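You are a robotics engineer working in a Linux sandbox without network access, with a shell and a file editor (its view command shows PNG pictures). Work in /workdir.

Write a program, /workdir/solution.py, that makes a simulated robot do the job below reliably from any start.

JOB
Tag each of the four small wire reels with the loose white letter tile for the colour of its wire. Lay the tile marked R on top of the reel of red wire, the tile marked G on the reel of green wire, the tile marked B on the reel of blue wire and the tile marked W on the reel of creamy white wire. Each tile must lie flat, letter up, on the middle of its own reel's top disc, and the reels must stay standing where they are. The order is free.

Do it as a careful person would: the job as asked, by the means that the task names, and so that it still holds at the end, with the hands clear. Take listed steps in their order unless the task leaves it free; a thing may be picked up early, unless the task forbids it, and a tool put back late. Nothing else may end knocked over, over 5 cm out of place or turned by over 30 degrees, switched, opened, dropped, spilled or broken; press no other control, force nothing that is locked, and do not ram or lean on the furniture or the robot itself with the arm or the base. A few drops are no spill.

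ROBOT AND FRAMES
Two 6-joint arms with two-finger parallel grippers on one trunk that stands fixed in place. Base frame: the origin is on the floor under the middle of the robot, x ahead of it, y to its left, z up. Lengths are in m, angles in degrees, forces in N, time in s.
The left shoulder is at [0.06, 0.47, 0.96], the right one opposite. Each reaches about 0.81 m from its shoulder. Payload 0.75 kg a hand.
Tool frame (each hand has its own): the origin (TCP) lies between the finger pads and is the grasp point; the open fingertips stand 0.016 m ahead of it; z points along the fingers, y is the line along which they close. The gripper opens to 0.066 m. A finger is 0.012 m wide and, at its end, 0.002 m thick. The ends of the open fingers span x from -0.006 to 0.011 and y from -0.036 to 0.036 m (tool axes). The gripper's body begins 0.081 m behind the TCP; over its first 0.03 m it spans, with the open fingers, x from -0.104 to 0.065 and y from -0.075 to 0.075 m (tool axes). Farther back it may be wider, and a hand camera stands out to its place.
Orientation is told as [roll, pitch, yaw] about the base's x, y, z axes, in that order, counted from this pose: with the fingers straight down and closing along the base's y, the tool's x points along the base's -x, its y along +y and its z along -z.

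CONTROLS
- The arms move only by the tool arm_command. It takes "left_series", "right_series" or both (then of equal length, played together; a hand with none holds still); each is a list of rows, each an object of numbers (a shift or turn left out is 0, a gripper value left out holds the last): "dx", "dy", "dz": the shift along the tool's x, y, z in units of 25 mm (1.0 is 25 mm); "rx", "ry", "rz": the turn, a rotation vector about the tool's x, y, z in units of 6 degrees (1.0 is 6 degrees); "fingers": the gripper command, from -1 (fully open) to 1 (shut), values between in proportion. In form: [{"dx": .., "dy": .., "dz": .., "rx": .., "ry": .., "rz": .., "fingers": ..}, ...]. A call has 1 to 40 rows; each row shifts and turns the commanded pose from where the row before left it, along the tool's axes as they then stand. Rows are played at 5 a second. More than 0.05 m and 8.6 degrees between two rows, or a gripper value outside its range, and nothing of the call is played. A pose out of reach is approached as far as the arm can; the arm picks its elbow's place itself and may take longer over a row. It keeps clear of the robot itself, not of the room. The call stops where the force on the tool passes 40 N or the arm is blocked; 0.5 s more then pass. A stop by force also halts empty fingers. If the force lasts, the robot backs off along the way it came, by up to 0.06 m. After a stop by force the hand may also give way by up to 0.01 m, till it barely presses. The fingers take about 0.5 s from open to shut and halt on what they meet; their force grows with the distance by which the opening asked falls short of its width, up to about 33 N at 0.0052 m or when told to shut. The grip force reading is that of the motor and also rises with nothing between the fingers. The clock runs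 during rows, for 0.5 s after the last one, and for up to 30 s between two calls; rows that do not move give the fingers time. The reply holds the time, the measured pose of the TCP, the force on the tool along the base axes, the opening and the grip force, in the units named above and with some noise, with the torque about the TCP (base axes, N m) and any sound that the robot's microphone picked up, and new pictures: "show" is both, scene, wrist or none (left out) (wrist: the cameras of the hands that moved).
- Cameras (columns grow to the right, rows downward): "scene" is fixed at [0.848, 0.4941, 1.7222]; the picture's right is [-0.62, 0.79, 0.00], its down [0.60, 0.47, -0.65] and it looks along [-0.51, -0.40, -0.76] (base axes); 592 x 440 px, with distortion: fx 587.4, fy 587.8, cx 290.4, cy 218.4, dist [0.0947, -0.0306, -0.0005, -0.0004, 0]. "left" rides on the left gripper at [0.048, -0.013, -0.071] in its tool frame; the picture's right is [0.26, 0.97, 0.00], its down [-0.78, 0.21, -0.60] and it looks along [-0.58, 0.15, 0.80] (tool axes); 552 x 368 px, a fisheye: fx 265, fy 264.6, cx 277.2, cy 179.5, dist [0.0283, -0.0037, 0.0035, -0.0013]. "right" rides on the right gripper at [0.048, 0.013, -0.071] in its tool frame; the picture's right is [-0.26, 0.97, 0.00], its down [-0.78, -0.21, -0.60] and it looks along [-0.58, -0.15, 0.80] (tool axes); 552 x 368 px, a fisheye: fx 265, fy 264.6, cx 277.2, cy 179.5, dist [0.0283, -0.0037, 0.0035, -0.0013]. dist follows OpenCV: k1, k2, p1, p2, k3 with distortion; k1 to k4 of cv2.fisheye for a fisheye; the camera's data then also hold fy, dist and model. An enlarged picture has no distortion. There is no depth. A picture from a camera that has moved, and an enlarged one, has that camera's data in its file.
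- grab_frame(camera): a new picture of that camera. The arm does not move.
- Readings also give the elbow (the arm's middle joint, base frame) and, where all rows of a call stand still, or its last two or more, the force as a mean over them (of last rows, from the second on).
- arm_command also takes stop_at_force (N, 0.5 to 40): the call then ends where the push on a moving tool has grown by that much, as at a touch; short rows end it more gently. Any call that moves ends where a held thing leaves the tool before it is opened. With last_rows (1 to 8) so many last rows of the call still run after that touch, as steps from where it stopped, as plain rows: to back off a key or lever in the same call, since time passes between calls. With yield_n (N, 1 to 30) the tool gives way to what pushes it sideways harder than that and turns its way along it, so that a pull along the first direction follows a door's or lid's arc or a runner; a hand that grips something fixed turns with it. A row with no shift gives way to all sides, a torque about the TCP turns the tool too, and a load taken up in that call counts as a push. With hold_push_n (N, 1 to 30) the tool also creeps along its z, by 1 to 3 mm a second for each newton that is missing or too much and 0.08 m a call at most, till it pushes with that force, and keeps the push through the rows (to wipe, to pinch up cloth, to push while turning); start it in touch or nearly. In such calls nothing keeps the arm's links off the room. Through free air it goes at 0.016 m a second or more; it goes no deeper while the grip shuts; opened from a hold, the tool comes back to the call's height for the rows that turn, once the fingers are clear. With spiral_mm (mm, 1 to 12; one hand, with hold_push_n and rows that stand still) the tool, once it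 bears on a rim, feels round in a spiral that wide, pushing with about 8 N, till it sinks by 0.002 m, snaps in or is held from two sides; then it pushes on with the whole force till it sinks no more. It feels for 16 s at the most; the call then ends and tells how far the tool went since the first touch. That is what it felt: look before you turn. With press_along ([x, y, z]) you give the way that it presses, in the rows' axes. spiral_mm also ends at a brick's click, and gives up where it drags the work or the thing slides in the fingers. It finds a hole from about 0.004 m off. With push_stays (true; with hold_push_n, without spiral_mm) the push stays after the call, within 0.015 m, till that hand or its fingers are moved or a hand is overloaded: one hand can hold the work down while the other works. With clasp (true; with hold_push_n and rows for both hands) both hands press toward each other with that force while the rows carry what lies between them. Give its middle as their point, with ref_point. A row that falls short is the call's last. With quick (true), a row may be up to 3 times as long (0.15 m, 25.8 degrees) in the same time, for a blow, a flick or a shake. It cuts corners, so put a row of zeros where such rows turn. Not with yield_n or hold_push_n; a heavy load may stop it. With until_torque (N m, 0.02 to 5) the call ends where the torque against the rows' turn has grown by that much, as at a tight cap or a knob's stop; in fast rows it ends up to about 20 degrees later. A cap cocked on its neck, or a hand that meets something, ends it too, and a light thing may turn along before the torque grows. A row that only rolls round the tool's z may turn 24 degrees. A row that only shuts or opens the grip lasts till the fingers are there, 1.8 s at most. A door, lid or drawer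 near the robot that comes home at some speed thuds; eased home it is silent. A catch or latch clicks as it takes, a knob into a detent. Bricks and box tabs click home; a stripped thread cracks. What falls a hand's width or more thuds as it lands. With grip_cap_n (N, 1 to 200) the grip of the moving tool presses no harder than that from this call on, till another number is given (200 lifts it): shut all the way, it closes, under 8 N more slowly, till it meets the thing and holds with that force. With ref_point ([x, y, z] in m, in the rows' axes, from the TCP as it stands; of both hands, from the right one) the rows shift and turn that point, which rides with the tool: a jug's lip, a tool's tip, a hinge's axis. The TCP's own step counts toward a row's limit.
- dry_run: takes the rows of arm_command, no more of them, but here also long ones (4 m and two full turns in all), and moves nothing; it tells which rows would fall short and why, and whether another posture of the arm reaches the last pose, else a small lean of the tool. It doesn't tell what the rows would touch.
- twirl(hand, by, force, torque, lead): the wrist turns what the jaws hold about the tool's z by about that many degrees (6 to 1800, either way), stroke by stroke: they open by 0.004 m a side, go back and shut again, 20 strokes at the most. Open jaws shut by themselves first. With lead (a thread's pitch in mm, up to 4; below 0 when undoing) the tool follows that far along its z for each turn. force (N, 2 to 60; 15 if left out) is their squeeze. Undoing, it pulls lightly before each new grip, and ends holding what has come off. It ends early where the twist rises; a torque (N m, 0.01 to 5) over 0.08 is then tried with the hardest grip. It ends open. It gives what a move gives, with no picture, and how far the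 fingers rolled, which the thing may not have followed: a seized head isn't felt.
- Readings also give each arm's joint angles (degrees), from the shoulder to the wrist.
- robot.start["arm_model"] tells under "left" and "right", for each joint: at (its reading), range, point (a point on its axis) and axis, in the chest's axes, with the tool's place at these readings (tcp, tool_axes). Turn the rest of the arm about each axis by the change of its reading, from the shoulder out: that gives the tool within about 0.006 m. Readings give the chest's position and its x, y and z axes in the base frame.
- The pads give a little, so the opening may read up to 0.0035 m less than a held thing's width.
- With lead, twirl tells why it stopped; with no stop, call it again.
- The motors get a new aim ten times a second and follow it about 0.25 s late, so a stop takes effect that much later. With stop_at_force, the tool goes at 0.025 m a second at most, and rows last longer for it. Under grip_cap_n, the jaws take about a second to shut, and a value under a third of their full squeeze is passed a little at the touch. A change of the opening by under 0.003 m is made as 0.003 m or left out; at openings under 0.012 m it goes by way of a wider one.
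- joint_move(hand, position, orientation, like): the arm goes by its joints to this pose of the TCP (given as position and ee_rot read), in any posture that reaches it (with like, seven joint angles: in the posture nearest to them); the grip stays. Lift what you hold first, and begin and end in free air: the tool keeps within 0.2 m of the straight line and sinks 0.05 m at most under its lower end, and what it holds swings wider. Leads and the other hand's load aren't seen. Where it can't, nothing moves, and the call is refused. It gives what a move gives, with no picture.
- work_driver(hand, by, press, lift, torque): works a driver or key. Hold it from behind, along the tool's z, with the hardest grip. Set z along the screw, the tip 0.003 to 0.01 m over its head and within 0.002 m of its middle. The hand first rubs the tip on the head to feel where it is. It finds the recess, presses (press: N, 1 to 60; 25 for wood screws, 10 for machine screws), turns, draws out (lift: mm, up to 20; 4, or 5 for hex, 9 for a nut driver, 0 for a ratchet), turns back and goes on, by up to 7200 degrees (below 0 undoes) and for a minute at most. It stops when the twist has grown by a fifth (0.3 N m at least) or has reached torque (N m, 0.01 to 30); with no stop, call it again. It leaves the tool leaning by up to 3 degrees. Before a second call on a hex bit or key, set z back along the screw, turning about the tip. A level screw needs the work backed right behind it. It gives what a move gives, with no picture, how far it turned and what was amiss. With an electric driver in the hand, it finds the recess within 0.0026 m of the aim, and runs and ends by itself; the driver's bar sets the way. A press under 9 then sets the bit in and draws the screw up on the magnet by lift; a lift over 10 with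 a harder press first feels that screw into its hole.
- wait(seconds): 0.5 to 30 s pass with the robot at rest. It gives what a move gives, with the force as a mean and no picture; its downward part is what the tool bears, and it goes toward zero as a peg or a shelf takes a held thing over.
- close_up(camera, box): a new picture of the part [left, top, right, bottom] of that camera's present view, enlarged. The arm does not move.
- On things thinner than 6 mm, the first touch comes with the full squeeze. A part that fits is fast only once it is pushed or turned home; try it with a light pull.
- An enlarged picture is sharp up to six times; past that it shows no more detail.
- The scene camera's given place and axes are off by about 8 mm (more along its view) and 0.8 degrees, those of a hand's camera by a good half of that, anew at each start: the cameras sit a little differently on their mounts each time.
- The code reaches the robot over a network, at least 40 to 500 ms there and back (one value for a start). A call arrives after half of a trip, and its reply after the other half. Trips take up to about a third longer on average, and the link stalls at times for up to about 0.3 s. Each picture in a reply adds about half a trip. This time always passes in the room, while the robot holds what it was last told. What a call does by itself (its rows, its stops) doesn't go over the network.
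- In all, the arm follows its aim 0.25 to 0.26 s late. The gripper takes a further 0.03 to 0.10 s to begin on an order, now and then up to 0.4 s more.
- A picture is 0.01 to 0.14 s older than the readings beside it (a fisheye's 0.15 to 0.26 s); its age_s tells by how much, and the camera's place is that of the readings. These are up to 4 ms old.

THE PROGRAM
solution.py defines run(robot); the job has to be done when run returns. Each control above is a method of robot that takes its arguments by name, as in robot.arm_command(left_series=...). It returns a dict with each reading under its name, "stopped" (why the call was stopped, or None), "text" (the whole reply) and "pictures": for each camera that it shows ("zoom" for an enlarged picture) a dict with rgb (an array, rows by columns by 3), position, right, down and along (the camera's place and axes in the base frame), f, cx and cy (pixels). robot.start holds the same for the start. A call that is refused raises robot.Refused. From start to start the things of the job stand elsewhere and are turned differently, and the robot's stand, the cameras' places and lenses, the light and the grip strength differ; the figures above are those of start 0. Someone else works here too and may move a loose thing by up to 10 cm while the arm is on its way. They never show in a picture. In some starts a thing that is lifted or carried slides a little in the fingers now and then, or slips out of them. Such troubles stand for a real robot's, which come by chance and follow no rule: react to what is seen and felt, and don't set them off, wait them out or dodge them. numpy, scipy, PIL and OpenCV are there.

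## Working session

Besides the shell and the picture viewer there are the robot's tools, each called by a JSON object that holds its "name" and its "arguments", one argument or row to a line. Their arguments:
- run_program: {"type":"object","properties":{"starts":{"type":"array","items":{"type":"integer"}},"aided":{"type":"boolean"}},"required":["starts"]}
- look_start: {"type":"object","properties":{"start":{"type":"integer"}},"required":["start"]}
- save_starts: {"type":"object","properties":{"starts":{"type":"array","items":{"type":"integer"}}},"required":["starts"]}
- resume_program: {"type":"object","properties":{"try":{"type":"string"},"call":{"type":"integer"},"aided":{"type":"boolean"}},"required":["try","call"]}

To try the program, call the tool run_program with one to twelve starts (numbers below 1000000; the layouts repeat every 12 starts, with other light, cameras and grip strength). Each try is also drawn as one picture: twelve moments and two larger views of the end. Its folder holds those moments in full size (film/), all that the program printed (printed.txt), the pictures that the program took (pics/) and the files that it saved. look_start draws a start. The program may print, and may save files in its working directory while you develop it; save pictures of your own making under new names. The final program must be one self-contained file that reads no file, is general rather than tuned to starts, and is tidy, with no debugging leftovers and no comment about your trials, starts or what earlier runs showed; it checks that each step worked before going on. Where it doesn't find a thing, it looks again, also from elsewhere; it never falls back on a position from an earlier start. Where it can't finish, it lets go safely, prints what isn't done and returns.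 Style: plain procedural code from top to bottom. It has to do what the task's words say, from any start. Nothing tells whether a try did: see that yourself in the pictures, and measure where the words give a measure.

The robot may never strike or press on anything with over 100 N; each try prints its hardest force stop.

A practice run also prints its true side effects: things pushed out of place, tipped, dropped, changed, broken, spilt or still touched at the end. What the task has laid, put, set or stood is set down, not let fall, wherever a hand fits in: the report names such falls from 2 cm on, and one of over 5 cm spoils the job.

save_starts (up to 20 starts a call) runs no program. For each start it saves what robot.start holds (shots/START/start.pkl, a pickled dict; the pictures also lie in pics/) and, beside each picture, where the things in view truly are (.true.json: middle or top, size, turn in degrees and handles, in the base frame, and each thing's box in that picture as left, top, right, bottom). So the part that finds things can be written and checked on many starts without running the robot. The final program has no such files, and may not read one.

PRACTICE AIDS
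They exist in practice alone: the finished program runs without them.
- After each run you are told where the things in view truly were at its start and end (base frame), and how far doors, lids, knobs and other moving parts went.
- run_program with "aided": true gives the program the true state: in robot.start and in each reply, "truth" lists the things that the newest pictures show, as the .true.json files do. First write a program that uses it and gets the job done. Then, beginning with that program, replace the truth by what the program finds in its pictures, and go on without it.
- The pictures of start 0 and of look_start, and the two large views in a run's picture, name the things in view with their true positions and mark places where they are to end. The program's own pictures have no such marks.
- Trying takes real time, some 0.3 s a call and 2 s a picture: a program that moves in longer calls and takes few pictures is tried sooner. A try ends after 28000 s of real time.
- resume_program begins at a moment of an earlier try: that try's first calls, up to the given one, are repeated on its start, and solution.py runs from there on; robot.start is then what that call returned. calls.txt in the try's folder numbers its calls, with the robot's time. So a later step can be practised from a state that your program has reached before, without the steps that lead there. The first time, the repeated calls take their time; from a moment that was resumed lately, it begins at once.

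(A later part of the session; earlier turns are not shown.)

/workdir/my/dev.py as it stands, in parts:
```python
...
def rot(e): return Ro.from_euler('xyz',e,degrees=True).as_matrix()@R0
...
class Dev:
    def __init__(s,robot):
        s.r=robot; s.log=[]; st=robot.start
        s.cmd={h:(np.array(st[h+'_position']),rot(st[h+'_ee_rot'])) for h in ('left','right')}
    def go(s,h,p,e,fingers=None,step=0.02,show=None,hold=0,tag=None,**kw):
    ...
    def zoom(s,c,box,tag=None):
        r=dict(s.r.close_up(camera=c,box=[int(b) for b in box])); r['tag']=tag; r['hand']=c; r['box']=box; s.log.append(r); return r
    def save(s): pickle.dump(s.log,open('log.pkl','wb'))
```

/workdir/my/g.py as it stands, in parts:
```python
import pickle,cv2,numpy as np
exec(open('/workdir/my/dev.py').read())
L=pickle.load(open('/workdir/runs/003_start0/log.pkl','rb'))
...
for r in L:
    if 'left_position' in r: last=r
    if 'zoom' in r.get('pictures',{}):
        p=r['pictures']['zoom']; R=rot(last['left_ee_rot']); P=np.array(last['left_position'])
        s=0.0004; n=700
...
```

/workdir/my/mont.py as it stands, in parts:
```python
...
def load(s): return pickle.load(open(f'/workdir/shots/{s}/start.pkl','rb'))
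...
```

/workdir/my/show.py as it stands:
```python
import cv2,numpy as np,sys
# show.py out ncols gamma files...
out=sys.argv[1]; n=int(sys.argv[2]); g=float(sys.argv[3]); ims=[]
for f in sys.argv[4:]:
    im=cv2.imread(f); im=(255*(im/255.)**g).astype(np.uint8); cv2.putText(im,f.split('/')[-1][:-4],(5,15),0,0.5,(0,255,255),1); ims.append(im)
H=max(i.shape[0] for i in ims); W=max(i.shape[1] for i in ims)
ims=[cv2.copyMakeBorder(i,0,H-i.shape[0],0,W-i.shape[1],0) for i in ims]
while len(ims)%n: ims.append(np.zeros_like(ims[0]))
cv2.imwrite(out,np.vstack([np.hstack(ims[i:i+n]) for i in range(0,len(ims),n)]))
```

View /workdir/my/v.png

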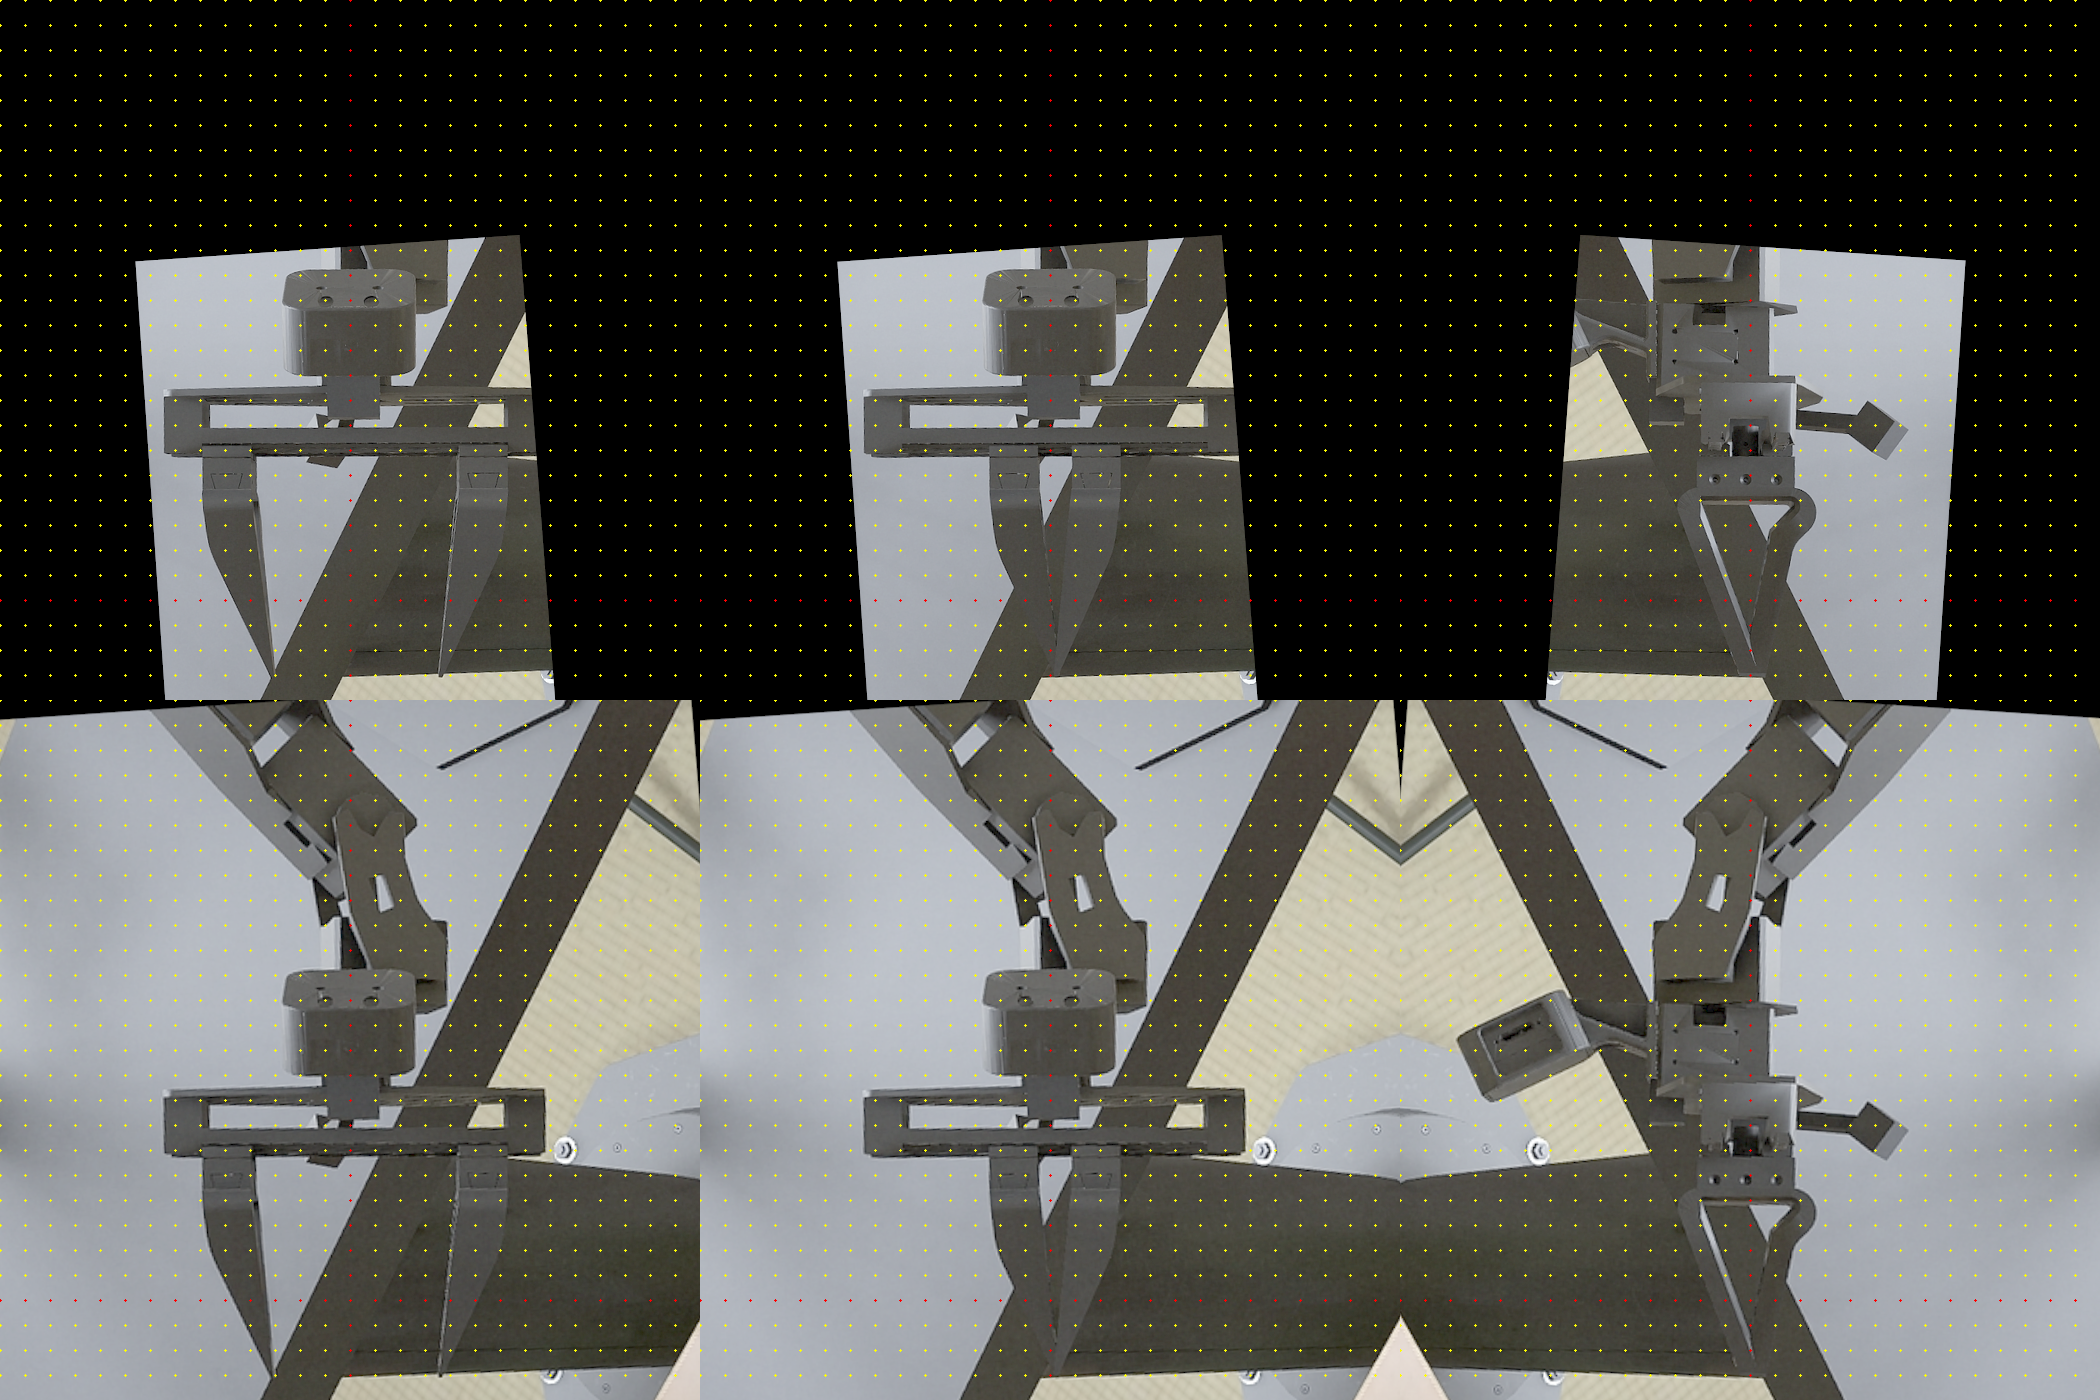

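```bash
cd /workdir; cat my/dev.py > solution.py; cat >> solution.py <<'E'
def run(robot):
    D=Dev(robot)
    D.go('left',[0.36,0.42,0.92],[0,0,0])
    D.go('left',[0.355,0.42,0.765],[0,0,0],hold=3)
    for f in (-1,-0.3,0.4):
        D.go('left',[0.355,0.42,0.765],[0,0,0],fingers=f,hold=4,show='wrist',tag=f)
        D.zoom('left',[120,40,460,368],tag=f)
        D.zoom('left',[150,60,410,220],tag=f)
    D.go('left',[0.355,0.42,0.765],[0,0,0],fingers=0.8,hold=4,show='wrist',tag=f)
    D.zoom('left',[240,90,340,190],tag=f)
    D.save()
E
```

```text
(no output)
```

{"name": "run_program", "arguments": {
  "starts": [0,3,8],
  "aided": true
}}

```text
start 0: the program ran to its end; ended at 16 s after 13 calls; force stops 0; side effects: none; picture: runs/004_start0/film.png
truly, at the start (base frame, m): letter tile middle [0.38, -0.12, 0.721], turned -90.0 degrees; wire reel middle [0.38, -0.204, 0.741], turned 177.0 degrees; letter tile middle [0.375, 0.01, 0.721], turned -90.0 degrees; wire reel middle [0.392, -0.047, 0.741], turned -167.0 degrees; letter tile middle [0.375, 0.065, 0.721], turned -90.0 degrees; wire reel middle [0.41, 0.12, 0.741], turned -90.0 degrees; letter tile middle [0.389, 0.184, 0.721], turned 134.0 degrees; wire reel middle [0.375, 0.281, 0.741], turned -98.0 degrees; piano middle d key middle [0.549, -0.103, 0.819], turned to -0.0 degrees (shut 0.0, open 3.0); piano middle c key middle [0.547, -0.077, 0.819], turned to -0.0 degrees (shut 0.0, open 3.0); piano middle e key middle [0.547, -0.128, 0.819], turned to -0.0 degrees (shut 0.0, open 3.0); piano small b key middle [0.546, -0.058, 0.819], turned to -0.0 degrees (shut 0.0, open 3.0); piano middle f key middle [0.546, -0.147, 0.819], turned to -0.0 degrees (shut 0.0, open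 3.0); piano small a key middle [0.547, -0.033, 0.819], turned to -0.0 degrees (shut 0.0, open 3.0); piano middle g key middle [0.547, -0.172, 0.819], turned to -0.0 degrees (shut 0.0, open 3.0); piano small g key middle [0.547, -0.008, 0.819], turned to -0.0 degrees (shut 0.0, open 3.0)
truly, at the end (base frame, m): letter tile middle [0.38, -0.12, 0.721], turned -90.0 degrees; wire reel middle [0.38, -0.204, 0.741], turned 177.0 degrees; letter tile middle [0.375, 0.01, 0.721], turned -90.0 degrees; wire reel middle [0.392, -0.047, 0.741], turned -167.0 degrees; letter tile middle [0.375, 0.065, 0.721], turned -90.0 degrees; wire reel middle [0.41, 0.12, 0.741], turned -90.0 degrees; letter tile middle [0.389, 0.184, 0.721], turned 134.0 degrees; wire reel middle [0.375, 0.281, 0.741], turned -98.0 degrees; piano middle d key middle [0.549, -0.103, 0.819], turned to -0.0 degrees (shut 0.0, open 3.0); piano middle c key middle [0.547, -0.077, 0.819], turned to -0.0 degrees (shut 0.0, open 3.0); piano middle e key middle [0.547, -0.128, 0.819], turned to -0.0 degrees (shut 0.0, open 3.0); piano small b key middle [0.546, -0.058, 0.819], turned to -0.0 degrees (shut 0.0, open 3.0); piano middle f key middle [0.546, -0.147, 0.819], turned to -0.0 degrees (shut 0.0, open 3.0); piano small a key middle [0.547, -0.033, 0.819], turned to -0.0 degrees (shut 0.0, open 3.0); piano middle g key middle [0.547, -0.172, 0.819], turned to -0.0 degrees (shut 0.0, open 3.0); piano small g key middle [0.547, -0.008, 0.819], turned to -0.0 degrees (shut 0.0, open 3.0)
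truly, parts that move: piano middle d key turns from 0 (shut) to 3 (open) degrees: -0 at the start, -0 to -0 on the way, -0 at the end; piano middle c key turns from 0 (shut) to 3 (open) degrees: -0 at the start, -0 to -0 on the way, -0 at the end; piano middle e key turns from 0 (shut) to 3 (open) degrees: -0 at the start, -0 to -0 on the way, -0 at the end; piano small b key turns from 0 (shut) to 3 (open) degrees: -0 at the start, -0 to -0 on the way, -0 at the end; piano middle f key turns from 0 (shut) to 3 (open) degrees: -0 at the start, -0 to -0 on the way, -0 at the end; piano small a key turns from 0 (shut) to 3 (open) degrees: -0 at the start, -0 to -0 on the way, -0 at the end; piano middle g key turns from 0 (shut) to 3 (open) degrees: -0 at the start, -0 to -0 on the way, -0 at the end; piano small g key turns from 0 (shut) to 3 (open) degrees: -0 at the start, -0 to -0 on the way, -0 at the end
left cmd [0.36 0.42 0.92] [0. 0. 0.] -> err [-1.  -2.8 -4.4] [-0.3, 1.1, 0.0] [14.3, -2.1, -1.5] 0.0659 0.1 None 3.0
left cmd [0.355 0.42  0.765] [0. 0. 0.] -> err [ 4.1 -3.4  4.4] [-0.7, -0.8, 0.2] [1.5, 1.4, 6.7] 0.0659 0.0 None 5.9
left cmd [0.355 0.42  0.765] [0. 0. 0.] -> err [ 3.7 -3.4  4.2] [-0.7, -0.7, 0.2] [2.2, 1.2, 7.3] 0.0659 0.1 None 7.6
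left cmd [0.355 0.42  0.765] [0. 0. 0.] -> err [ 2.9 -3.5  3.6] [-0.7, -0.6, 0.1] [-3.3, 1.6, 4.7] 0.0428 0.1 None 10.2
left cmd [0.355 0.42  0.765] [0. 0. 0.] -> err [ 2.3 -4.2  3.3] [-0.9, -0.5, 0.1] [2.6, -1.8, 4.9] 0.0202 0.1 None 12.8
left cmd [0.355 0.42  0.765] [0. 0. 0.] -> err [ 1.9 -3.7  3. ] [-0.6, -0.5, 0.2] [-0.1, 0.5, 4.7] 0.0061 0.0 None 15.3

start 3: the program ran to its end; ended at 18 s after 13 calls; force stops 0; side effects: none; picture: runs/004_start3/film.png
truly, at the start (base frame, m): letter tile middle [0.426, -0.135, 0.721], turned -99.0 degrees; wire reel middle [0.4, -0.216, 0.741], turned -152.0 degrees; letter tile middle [0.36, -0.009, 0.721], turned 2.0 degrees; wire reel middle [0.433, -0.054, 0.741], turned 105.0 degrees; letter tile middle [0.375, 0.065, 0.721], turned -90.0 degrees; wire reel middle [0.383, 0.128, 0.741], turned 90.0 degrees; letter tile middle [0.397, 0.2, 0.721], turned -49.0 degrees; wire reel middle [0.385, 0.306, 0.741], turned -27.0 degrees; letter tile middle [0.431, -0.303, 0.897], turned -90.0 degrees; letter tile middle [0.431, -0.337, 0.897], turned -90.0 degrees; piano great f key middle [0.546, 0.182, 0.819], turned to -0.0 degrees (shut 0.0, open 3.0); piano great e key middle [0.547, 0.201, 0.819], turned to -0.0 degrees (shut 0.0, open 3.0); letter tile middle [0.431, -0.303, 0.828], turned -90.0 degrees; piano great g key middle [0.547, 0.157, 0.819], turned to -0.0 degrees (shut 0.0, open 3.0); piano great d key middle [0.549, 0.227, 0.819], turned to -0.0 degrees (shut 0.0, open 3.0); piano great a key middle [0.547, 0.132, 0.819], turned to -0.0 degrees (shut 0.0, open 3.0)
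truly, at the end (base frame, m): letter tile middle [0.426, -0.135, 0.721], turned -99.0 degrees; wire reel middle [0.4, -0.216, 0.741], turned -152.0 degrees; letter tile middle [0.36, -0.009, 0.721], turned 2.0 degrees; wire reel middle [0.433, -0.054, 0.741], turned 105.0 degrees; letter tile middle [0.375, 0.065, 0.721], turned -90.0 degrees; wire reel middle [0.383, 0.128, 0.741], turned 90.0 degrees; letter tile middle [0.397, 0.2, 0.721], turned -49.0 degrees; wire reel middle [0.385, 0.306, 0.741], turned -27.0 degrees; letter tile middle [0.431, -0.303, 0.897], turned -90.0 degrees; piano subcontra b key middle [0.546, 0.436, 0.819], turned to -0.0 degrees (shut 0.0, open 3.0); piano contra c key middle [0.547, 0.417, 0.819], turned to -0.0 degrees (shut 0.0, open 3.0); letter tile middle [0.431, -0.337, 0.897], turned -90.0 degrees; piano subcontra a key middle [0.553, 0.463, 0.819], turned to -0.0 degrees (shut 0.0, open 3.0); piano contra f key middle [0.546, 0.347, 0.819], turned to -0.0 degrees (shut 0.0, open 3.0); letter tile middle [0.431, -0.303, 0.828], turned -90.0 degrees; piano contra g key middle [0.547, 0.322, 0.819], turned to -0.0 degrees (shut 0.0, open 3.0)
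truly, parts that move: piano great f key turns from 0 (shut) to 3 (open) degrees: -0 at the start, -0 to -0 on the way, -0 at the end; piano great e key turns from 0 (shut) to 3 (open) degrees: -0 at the start, -0 to -0 on the way, -0 at the end; piano great g key turns from 0 (shut) to 3 (open) degrees: -0 at the start, -0 to -0 on the way, -0 at the end; piano great d key turns from 0 (shut) to 3 (open) degrees: -0 at the start, -0 to -0 on the way, -0 at the end; piano great a key turns from 0 (shut) to 3 (open) degrees: -0 at the start, -0 to -0 on the way, -0 at the end; piano subcontra b key turns from 0 (shut) to 3 (open) degrees: -0 at the start, -0 to -0 on the way, -0 at the end; piano contra c key turns from 0 (shut) to 3 (open) degrees: -0 at the start, -0 to -0 on the way, -0 at the end; piano contra d key turns from 0 (shut) to 3 (open) degrees: -0 at the start, -0 to -0 on the way, -0 at the end
left cmd [0.36 0.42 0.92] [0. 0. 0.] -> err [ 0.6 -1.6 -4.2] [-0.4, 1.1, 0.1] [14.6, -3.4, -0.6] 0.066 0.0 None 3.1
left cmd [0.355 0.42  0.765] [0. 0. 0.] -> err [ 4.9 -3.2  6. ] [-0.8, -0.7, 0.4] [4.9, 0.0, 7.5] 0.066 0.1 None 6.1
left cmd [0.355 0.42  0.765] [0. 0. 0.] -> err [ 4.5 -3.3  5. ] [-0.8, -0.6, 0.4] [3.2, 0.4, 7.3] 0.066 0.1 None 7.9
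left cmd [0.355 0.42  0.765] [0. 0. 0.] -> err [ 3.6 -3.3  4.6] [-0.8, -0.5, 0.0] [-1.4, 0.1, 4.9] 0.0429 0.1 None 11.0
left cmd [0.355 0.42  0.765] [0. 0. 0.] -> err [ 3.5 -4.   4.3] [-1.0, -0.5, 0.1] [1.8, -0.8, 6.6] 0.0201 0.0 None 13.9
left cmd [0.355 0.42  0.765] [0. 0. 0.] -> err [ 2.9 -3.1  3.9] [-0.7, -0.5, 0.1] [1.4, 0.7, 4.9] 0.0059 0.1 None 17.0

start 8: the program ran to its end; ended at 18 s after 13 calls; force stops 0; side effects: none; picture: runs/004_start8/film.png
truly, at the start (base frame, m): letter tile middle [0.401, -0.14, 0.721], turned 167.0 degrees; wire reel middle [0.38, -0.224, 0.741], turned -89.0 degrees; letter tile middle [0.375, 0.01, 0.721], turned -89.0 degrees; wire reel middle [0.389, -0.04, 0.741], turned -10.0 degrees; letter tile middle [0.375, 0.065, 0.721], turned -90.0 degrees; wire reel middle [0.41, 0.12, 0.741], turned -90.0 degrees; letter tile middle [0.372, 0.187, 0.721], turned 116.0 degrees; wire reel middle [0.38, 0.305, 0.741], turned 128.0 degrees; letter tile middle [0.431, -0.303, 0.897], turned -90.0 degrees; piano contra b key middle [0.546, 0.271, 0.819], turned to -0.0 degrees (shut 0.0, open 3.0); piano great c key middle [0.547, 0.253, 0.819], turned to -0.0 degrees (shut 0.0, open 3.0); piano contra a key middle [0.547, 0.297, 0.819], turned to -0.0 degrees (shut 0.0, open 3.0); piano great d key middle [0.549, 0.227, 0.819], turned to -0.0 degrees (shut 0.0, open 3.0); piano contra g key middle [0.547, 0.322, 0.819], turned to -0.0 degrees (shut 0.0, open 3.0); piano great e key middle [0.547, 0.201, 0.819], turned to -0.0 degrees (shut 0.0, open 3.0); piano contra a sharp key middle [0.583, 0.282, 0.827], turned to -0.0 degrees (shut 0.0, open 3.0)
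truly, at the end (base frame, m): letter tile middle [0.401, -0.14, 0.721], turned 167.0 degrees; wire reel middle [0.38, -0.224, 0.741], turned -89.0 degrees; letter tile middle [0.375, 0.01, 0.721], turned -89.0 degrees; wire reel middle [0.389, -0.04, 0.741], turned -10.0 degrees; letter tile middle [0.375, 0.065, 0.721], turned -90.0 degrees; wire reel middle [0.41, 0.12, 0.741], turned -90.0 degrees; letter tile middle [0.372, 0.187, 0.721], turned 116.0 degrees; wire reel middle [0.38, 0.305, 0.741], turned 128.0 degrees; letter tile middle [0.431, -0.303, 0.897], turned -90.0 degrees; piano subcontra b key middle [0.546, 0.436, 0.819], turned to -0.0 degrees (shut 0.0, open 3.0); piano contra d key middle [0.549, 0.392, 0.819], turned to -0.0 degrees (shut 0.0, open 3.0); piano contra e key middle [0.547, 0.366, 0.819], turned to -0.0 degrees (shut 0.0, open 3.0); piano subcontra a key middle [0.553, 0.463, 0.819], turned to -0.0 degrees (shut 0.0, open 3.0); piano contra f key middle [0.546, 0.347, 0.819], turned to -0.0 degrees (shut 0.0, open 3.0); piano middle e key middle [0.547, -0.128, 0.819], turned to -0.0 degrees (shut 0.0, open 3.0); piano middle f key middle [0.546, -0.147, 0.819], turned to -0.0 degrees (shut 0.0, open 3.0)
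truly, parts that move: piano contra b key turns from 0 (shut) to 3 (open) degrees: -0 at the start, -0 to -0 on the way, -0 at the end; piano great c key turns from 0 (shut) to 3 (open) degrees: -0 at the start, -0 to -0 on the way, -0 at the end; piano contra a key turns from 0 (shut) to 3 (open) degrees: -0 at the start, -0 to -0 on the way, -0 at the end; piano great d key turns from 0 (shut) to 3 (open) degrees: -0 at the start, -0 to -0 on the way, -0 at the end; piano contra g key turns from 0 (shut) to 3 (open) degrees: -0 at the start, -0 to -0 on the way, -0 at the end; piano great e key turns from 0 (shut) to 3 (open) degrees: -0 at the start, -0 to -0 on the way, -0 at the end; piano contra a sharp key turns from 0 (shut) to 3 (open) degrees: -0 at the start, -0 to -0 on the way, -0 at the end; piano middle e key turns from 0 (shut) to 3 (open) degrees: -0 at the start, -0 to -0 on the way, -0 at the end
left cmd [0.36 0.42 0.92] [0. 0. 0.] -> err [ 0.4 -0.4 -0.9] [-0.2, 0.5, 0.1] [14.0, -3.4, 0.1] 0.066 0.0 None 2.7
left cmd [0.355 0.42  0.765] [0. 0. 0.] -> err [ 4.7 -2.   4.8] [-0.6, -1.0, 0.2] [3.9, -0.7, 7.1] 0.066 0.0 None 5.8
left cmd [0.355 0.42  0.765] [0. 0. 0.] -> err [ 4.2 -2.   4.5] [-0.6, -0.9, 0.2] [2.9, 0.2, 6.9] 0.066 0.1 None 7.6
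left cmd [0.355 0.42  0.765] [0. 0. 0.] -> err [ 3.6 -1.8  4.2] [-0.6, -0.8, 0.2] [-4.0, 0.8, 3.6] 0.0428 0.0 None 10.8
left cmd [0.355 0.42  0.765] [0. 0. 0.] -> err [ 3.3 -2.1  4. ] [-0.6, -0.7, 0.3] [0.7, -0.1, 5.5] 0.0201 0.1 None 14.1
left cmd [0.355 0.42  0.765] [0. 0. 0.] -> err [ 2.7 -2.5  3.5] [-0.7, -0.7, -0.2] [0.0, -0.2, 7.2] 0.0061 0.0 None 17.4
```

```bash
cd /workdir; ls runs/004_start0/pics/*.png | xargs -n1 basename | tr '\n' ' '; f(){ ls runs/004_start$1/pics/*zoom.png | sed -n "$2p"; }; python3 my/show.py my/v.png 3 0.5 $(f 0 1) $(f 3 1) $(f 8 1) $(f 0 5) $(f 0 7) $(f 8 7)
```

```text
000_left.png 000_right.png 000_scene.png 004_left.png 005_zoom.png 006_zoom.png 007_left.png 008_zoom.png 009_zoom.png 010_left.png 012_zoom.png 013_zoom.png 014_left.png 015_zoom.png 
```

View /workdir/my/v.png

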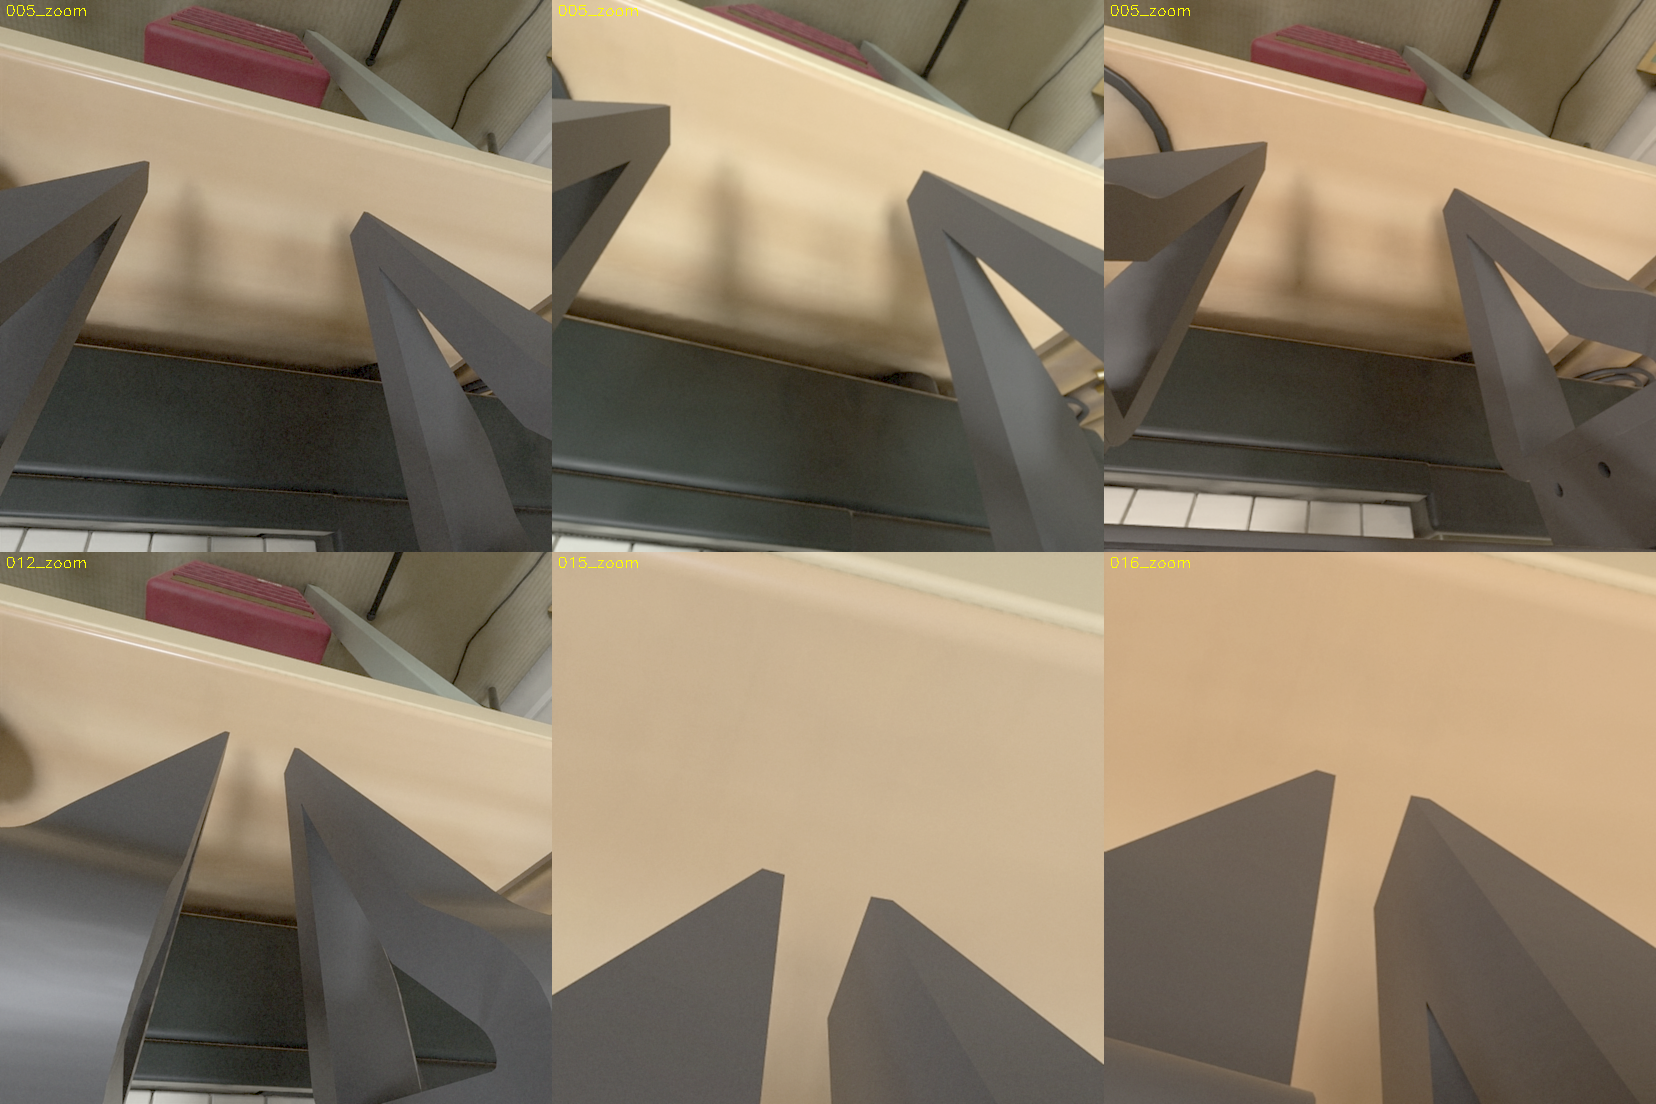

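```bash
cd /workdir; cat > my/fm.py <<'E'
exec(open('/workdir/my/dev.py').read())
from scipy.optimize import least_squares
from scipy.ndimage import map_coordinates
import sys
def proj(p,P):
    return np.stack([p['cx']+p['f']*P[...,0]/P[...,2],p['cy']+p['f']*P[...,1]/P[...,2]],-1)
def edges(m,w,s):
    a,t,y0,kx1,ky1,kx2,ky2,zb=m
    y=w/2+y0
    A=np.array([a,y,0]);B=np.array([-a,y,zb]);C=np.array([a,y+t,0])
    E=[(C,C+0.03*np.array([kx1,ky1,-1]),14),(A,C,2),(A,B,8),(B,B+0.03*np.array([-kx2,ky2,-1]),12),(A,A+0.03*np.array([kx1,ky2,-1]),12)]
    return [(p*[1,s,1],q*[1,s,1],n) for p,q,n in E]
def tocam(P,c,Rn,pn):
    return (P+[0,0,0.016]-pn-c[:3])@(Ro.from_rotvec(c[3:]).as_matrix()@Rn)
def samples(m,w,c,Rn,pn):
    out=[]
    for s in (-1,1):
        E=edges(m,w,s); cy=(pn+c[:3])[1]*s; cz=(pn+c[:3])[2]-0.016
        inner=cy< w/2-cz*m[6]
        use=[0,1,2,3] if inner else [0,1,4]
        for k in use:
            p,q,n=E[k]
            for t in (np.arange(n)+1)/(n+1): out.append((s,k,t))
    return out
def pts(m,w,S,dt=0):
    E={s:edges(m,w,s) for s in (-1,1)}
    return np.array([E[s][k][0]+(t+dt)*(E[s][k][1]-E[s][k][0]) for s,k,t in S])
def normals(m,w,S,c,Rn,pn,p):
    uv=proj(p,tocam(pts(m,w,S),c,Rn,pn)); d=proj(p,tocam(pts(m,w,S,0.01),c,Rn,pn))-uv
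    n=np.c_[-d[:,1],d[:,0]]; n/=np.linalg.norm(n,axis=1)[:,None]
    sg=np.array([s*{0:-1,1:-1,2:1,3:1,4:1}[k] for s,k,t in S]); return uv,n*sg[:,None]
def samp(g,uv): return map_coordinates(g,[uv[...,1],uv[...,0]],order=1,mode='nearest')
def search(g,uv,n,reach):
    o=np.arange(-reach-1,reach+1.01,0.25); v=samp(g,uv[:,None]+o[None,:,None]*n[:,None])
    d=v[:,8:]-v[:,:-8]; o=o[4:-4]; k=d.argmax(1)
    wt=np.clip(d-0.5*d.max(1)[:,None],0,None)*(abs(o[None]-o[k][:,None])<3)
    return (wt*o).sum(1)/(wt.sum(1)+1e-9),d.max(1)
m=np.array([0.005,0.0013,0,0.2,0.45,0.38,0.087,0])
data=[];C=[]
for s in (0,3,8):
    L=pickle.load(open(f'/workdir/runs/004_start{s}/log.pkl','rb')); V=[]
    for r in L:
        if 'left_position' in r: last=r
        if 'zoom' in r.get('pictures',{}):
            p=r['pictures']['zoom']; R=rot(last['left_ee_rot'])
            V.append((p,last['left_gripper_width'],R.T@np.c_[p['right'],p['down'],p['along']],R.T@(p['position']-last['left_position']),cv2.GaussianBlur(p['rgb'][:,:,0].astype('f4'),(0,0),0.7)))
    Rn=Ro.from_matrix([v[2] for v in V]).mean().as_matrix(); pn=np.mean([v[3] for v in V],0)
    p,w,_,_,g=V[0]; g=cv2.GaussianBlur(g,(0,0),2); best=[]
    S=samples(m,w,np.zeros(6),Rn,pn); P=pts(m,w,S); _,n=normals(m,w,S,np.zeros(6),Rn,pn,p)
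    G=np.stack(np.meshgrid(*[np.arange(-0.02,0.0201,0.001)]*3),-1).reshape(-1,3)
    uv=proj(p,(P[None]+[0,0,0.016]-pn-G[:,None])@Rn)
    sc=(samp(g,uv+3*n)-samp(g,uv-3*n)).mean(1); c=np.r_[G[sc.argmax()],0,0,0]; print(s,c,sc.max(),sc.min())
    data.append((V,Rn,pn)); C.append(c)
x=np.r_[m,np.ravel(C)]
for reach in (12,8,5,3,2,2):
    obs=[]
    for i,(V,Rn,pn) in enumerate(data):
        c=x[8+6*i:14+6*i]
        for p,w,_,_,g in V:
            S=samples(x[:8],w,c,Rn,pn); uv,n=normals(x[:8],w,S,c,Rn,pn,p); o,st=search(g,uv,n,reach*max(1,p['f']/600)//1)
            ok=(st>25)&(uv.min(1)>5)&(uv[:,0]<g.shape[1]-5)&(uv[:,1]<g.shape[0]-5)
            obs.append((i,p,w,[q for q,k in zip(S,ok) if k],(uv+o[:,None]*n)[ok],n[ok]))
    def res(x):
        r=[((proj(p,tocam(pts(x[:8],w,S),x[8+6*i:14+6*i],*data[i][1:]))-e)*n).sum(1)*400/p['f'] for i,p,w,S,e,n in obs]
        c=x[8:].reshape(-1,6)
        return np.r_[np.concatenate(r),(c[:,:3]/0.008*0.1).ravel(),(c[:,3:]/0.008*0.2).ravel(),x[7]/0.0003*0.2]
    f=least_squares(res,x,loss='cauchy',f_scale=reach*0.15,x_scale='jac',max_nfev=15); x=f.x
    print(reach,np.median(abs(f.fun)),np.mean(abs(f.fun)>0.5),x[:8]*[1000,1000,1000,1,1,1,1,1000])
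for c in x[8:].reshape(-1,6): print(c[:3]*1000,np.degrees(c[3:]))
E
python3 my/fm.py
```

```text
0 [-0.001 -0.003  0.01   0.     0.     0.   ] 75.46913 -22.997114
3 [-0.016  0.004  0.013  0.     0.     0.   ] 86.047714 -11.5778265
8 [ 0.    -0.004 -0.008  0.     0.     0.   ] 86.8119 -31.25237
12 0.16226631539169592 0.05422993492407809 [ 4.989   1.5738 -0.0969  0.1901  0.4398  0.3678  0.0993 -0.0062]
8 0.16098672857096066 0.05491329479768786 [ 4.9878  1.5761 -0.0967  0.1902  0.4397  0.3676  0.0992 -0.0085]
5 0.16251830505589948 0.05708092485549133 [ 4.9861  1.5743 -0.0963  0.1915  0.4393  0.3664  0.099  -0.0173]
3 0.16209811741175084 0.06286127167630058 [ 4.9829  1.5712 -0.0957  0.1944  0.4388  0.3634  0.0988 -0.0394]
2 0.1591757976791649 0.06498194945848375 [ 4.9792  1.5693 -0.095   0.1978  0.4387  0.3598  0.0984 -0.0651]
2 0.15927442392974805 0.06353790613718412 [ 4.9784  1.5699 -0.095   0.1977  0.4388  0.36    0.0985 -0.0658]
[-0.8225 -3.0008  8.9403] [-0.0999  0.2854  0.1262]
[-16.3869   2.9449  13.0631] [-0.4643  0.2483  0.0045]
[-1.224  -3.5563 -7.6717] [0.0658 0.7085 0.0612]
```

{"name": "save_starts", "arguments": {
  "starts": [20,21,22,23,24,25,26,27,28,29,30,31,32,33,34,35,36,37,38,39]
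}}

```text
shots/20: start.pkl, pics/000_scene.true.json, pics/000_right.true.json, pics/000_left.true.json
shots/21: start.pkl, pics/000_scene.true.json, pics/000_right.true.json, pics/000_left.true.json
shots/22: start.pkl, pics/000_scene.true.json, pics/000_right.true.json, pics/000_left.true.json
shots/23: start.pkl, pics/000_scene.true.json, pics/000_right.true.json, pics/000_left.true.json
shots/24: start.pkl, pics/000_scene.true.json, pics/000_right.true.json, pics/000_left.true.json
shots/25: start.pkl, pics/000_scene.true.json, pics/000_right.true.json, pics/000_left.true.json
shots/26: start.pkl, pics/000_scene.true.json, pics/000_right.true.json, pics/000_left.true.json
shots/27: start.pkl, pics/000_scene.true.json, pics/000_right.true.json, pics/000_left.true.json
shots/28: start.pkl, pics/000_scene.true.json, pics/000_right.true.json, pics/000_left.true.json
shots/29: start.pkl, pics/000_scene.true.json, pics/000_right.true.json, pics/000_left.true.json
shots/30: start.pkl, pics/000_scene.true.json, pics/000_right.true.json, pics/000_left.true.json
shots/31: start.pkl, pics/000_scene.true.json, pics/000_right.true.json, pics/000_left.true.json
shots/32: start.pkl, pics/000_scene.true.json, pics/000_right.true.json, pics/000_left.true.json
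shots/33: start.pkl, pics/000_scene.true.json, pics/000_right.true.json, pics/000_left.true.json
shots/34: start.pkl, pics/000_scene.true.json, pics/000_right.true.json, pics/000_left.true.json
shots/35: start.pkl, pics/000_scene.true.json, pics/000_right.true.json, pics/000_left.true.json
shots/36: start.pkl, pics/000_scene.true.json, pics/000_right.true.json, pics/000_left.true.json
shots/37: start.pkl, pics/000_scene.true.json, pics/000_right.true.json, pics/000_left.true.json
shots/38: start.pkl, pics/000_scene.true.json, pics/000_right.true.json, pics/000_left.true.json
shots/39: start.pkl, pics/000_scene.true.json, pics/000_right.true.json, pics/000_left.true.json
```

```bash
cd /workdir; cat my/dev.py > solution.py; cat >> solution.py <<'E'
def run(robot):
    import io,contextlib
    D=Dev(robot)
    T=robot.start['truth']
    xs=[t['centre'][0] for t in T if 'tile' in t['name'] and t['centre'][2]<0.73]
    x0=round((np.median(xs)-0.325-0.01)/0.05)*0.05+0.325
    with contextlib.redirect_stdout(io.StringIO()):
        D.go('right',[0.28,-0.30,1.0],[0,0,0])
        for y in (0.36,0.25,0.14,0.03):
            D.go('left',[x0-0.02,y,0.92],[0,0,-15],hold=2,show='wrist',tag='s')
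        D.zoom('left',[130,30,430,260],tag='f')
        D.go('left',[x0-0.04,0.05,0.80],[0,0,0],hold=2,show='wrist',tag='m')
        D.zoom('left',[130,30,430,330],tag='m')
        D.go('left',[x0-0.04,0.2,0.80],[0,0,0],hold=2,show='wrist',tag='m')
        D.zoom('left',[130,30,430,330],tag='m')
        D.go('left',[0.30,0.42,0.95],[0,0,0])
        for y in (-0.18,-0.09,0.0):
            D.go('right',[x0-0.02,y,0.92],[0,0,15],hold=2,show='wrist',tag='s')
        D.zoom('right',[130,30,430,260],tag='f')
        D.go('right',[x0-0.04,-0.1,0.80],[0,0,0],hold=2,show='wrist',tag='m')
        D.zoom('right',[130,30,430,330],tag='m')
    D.save()
E
```

```text
(no output)
```

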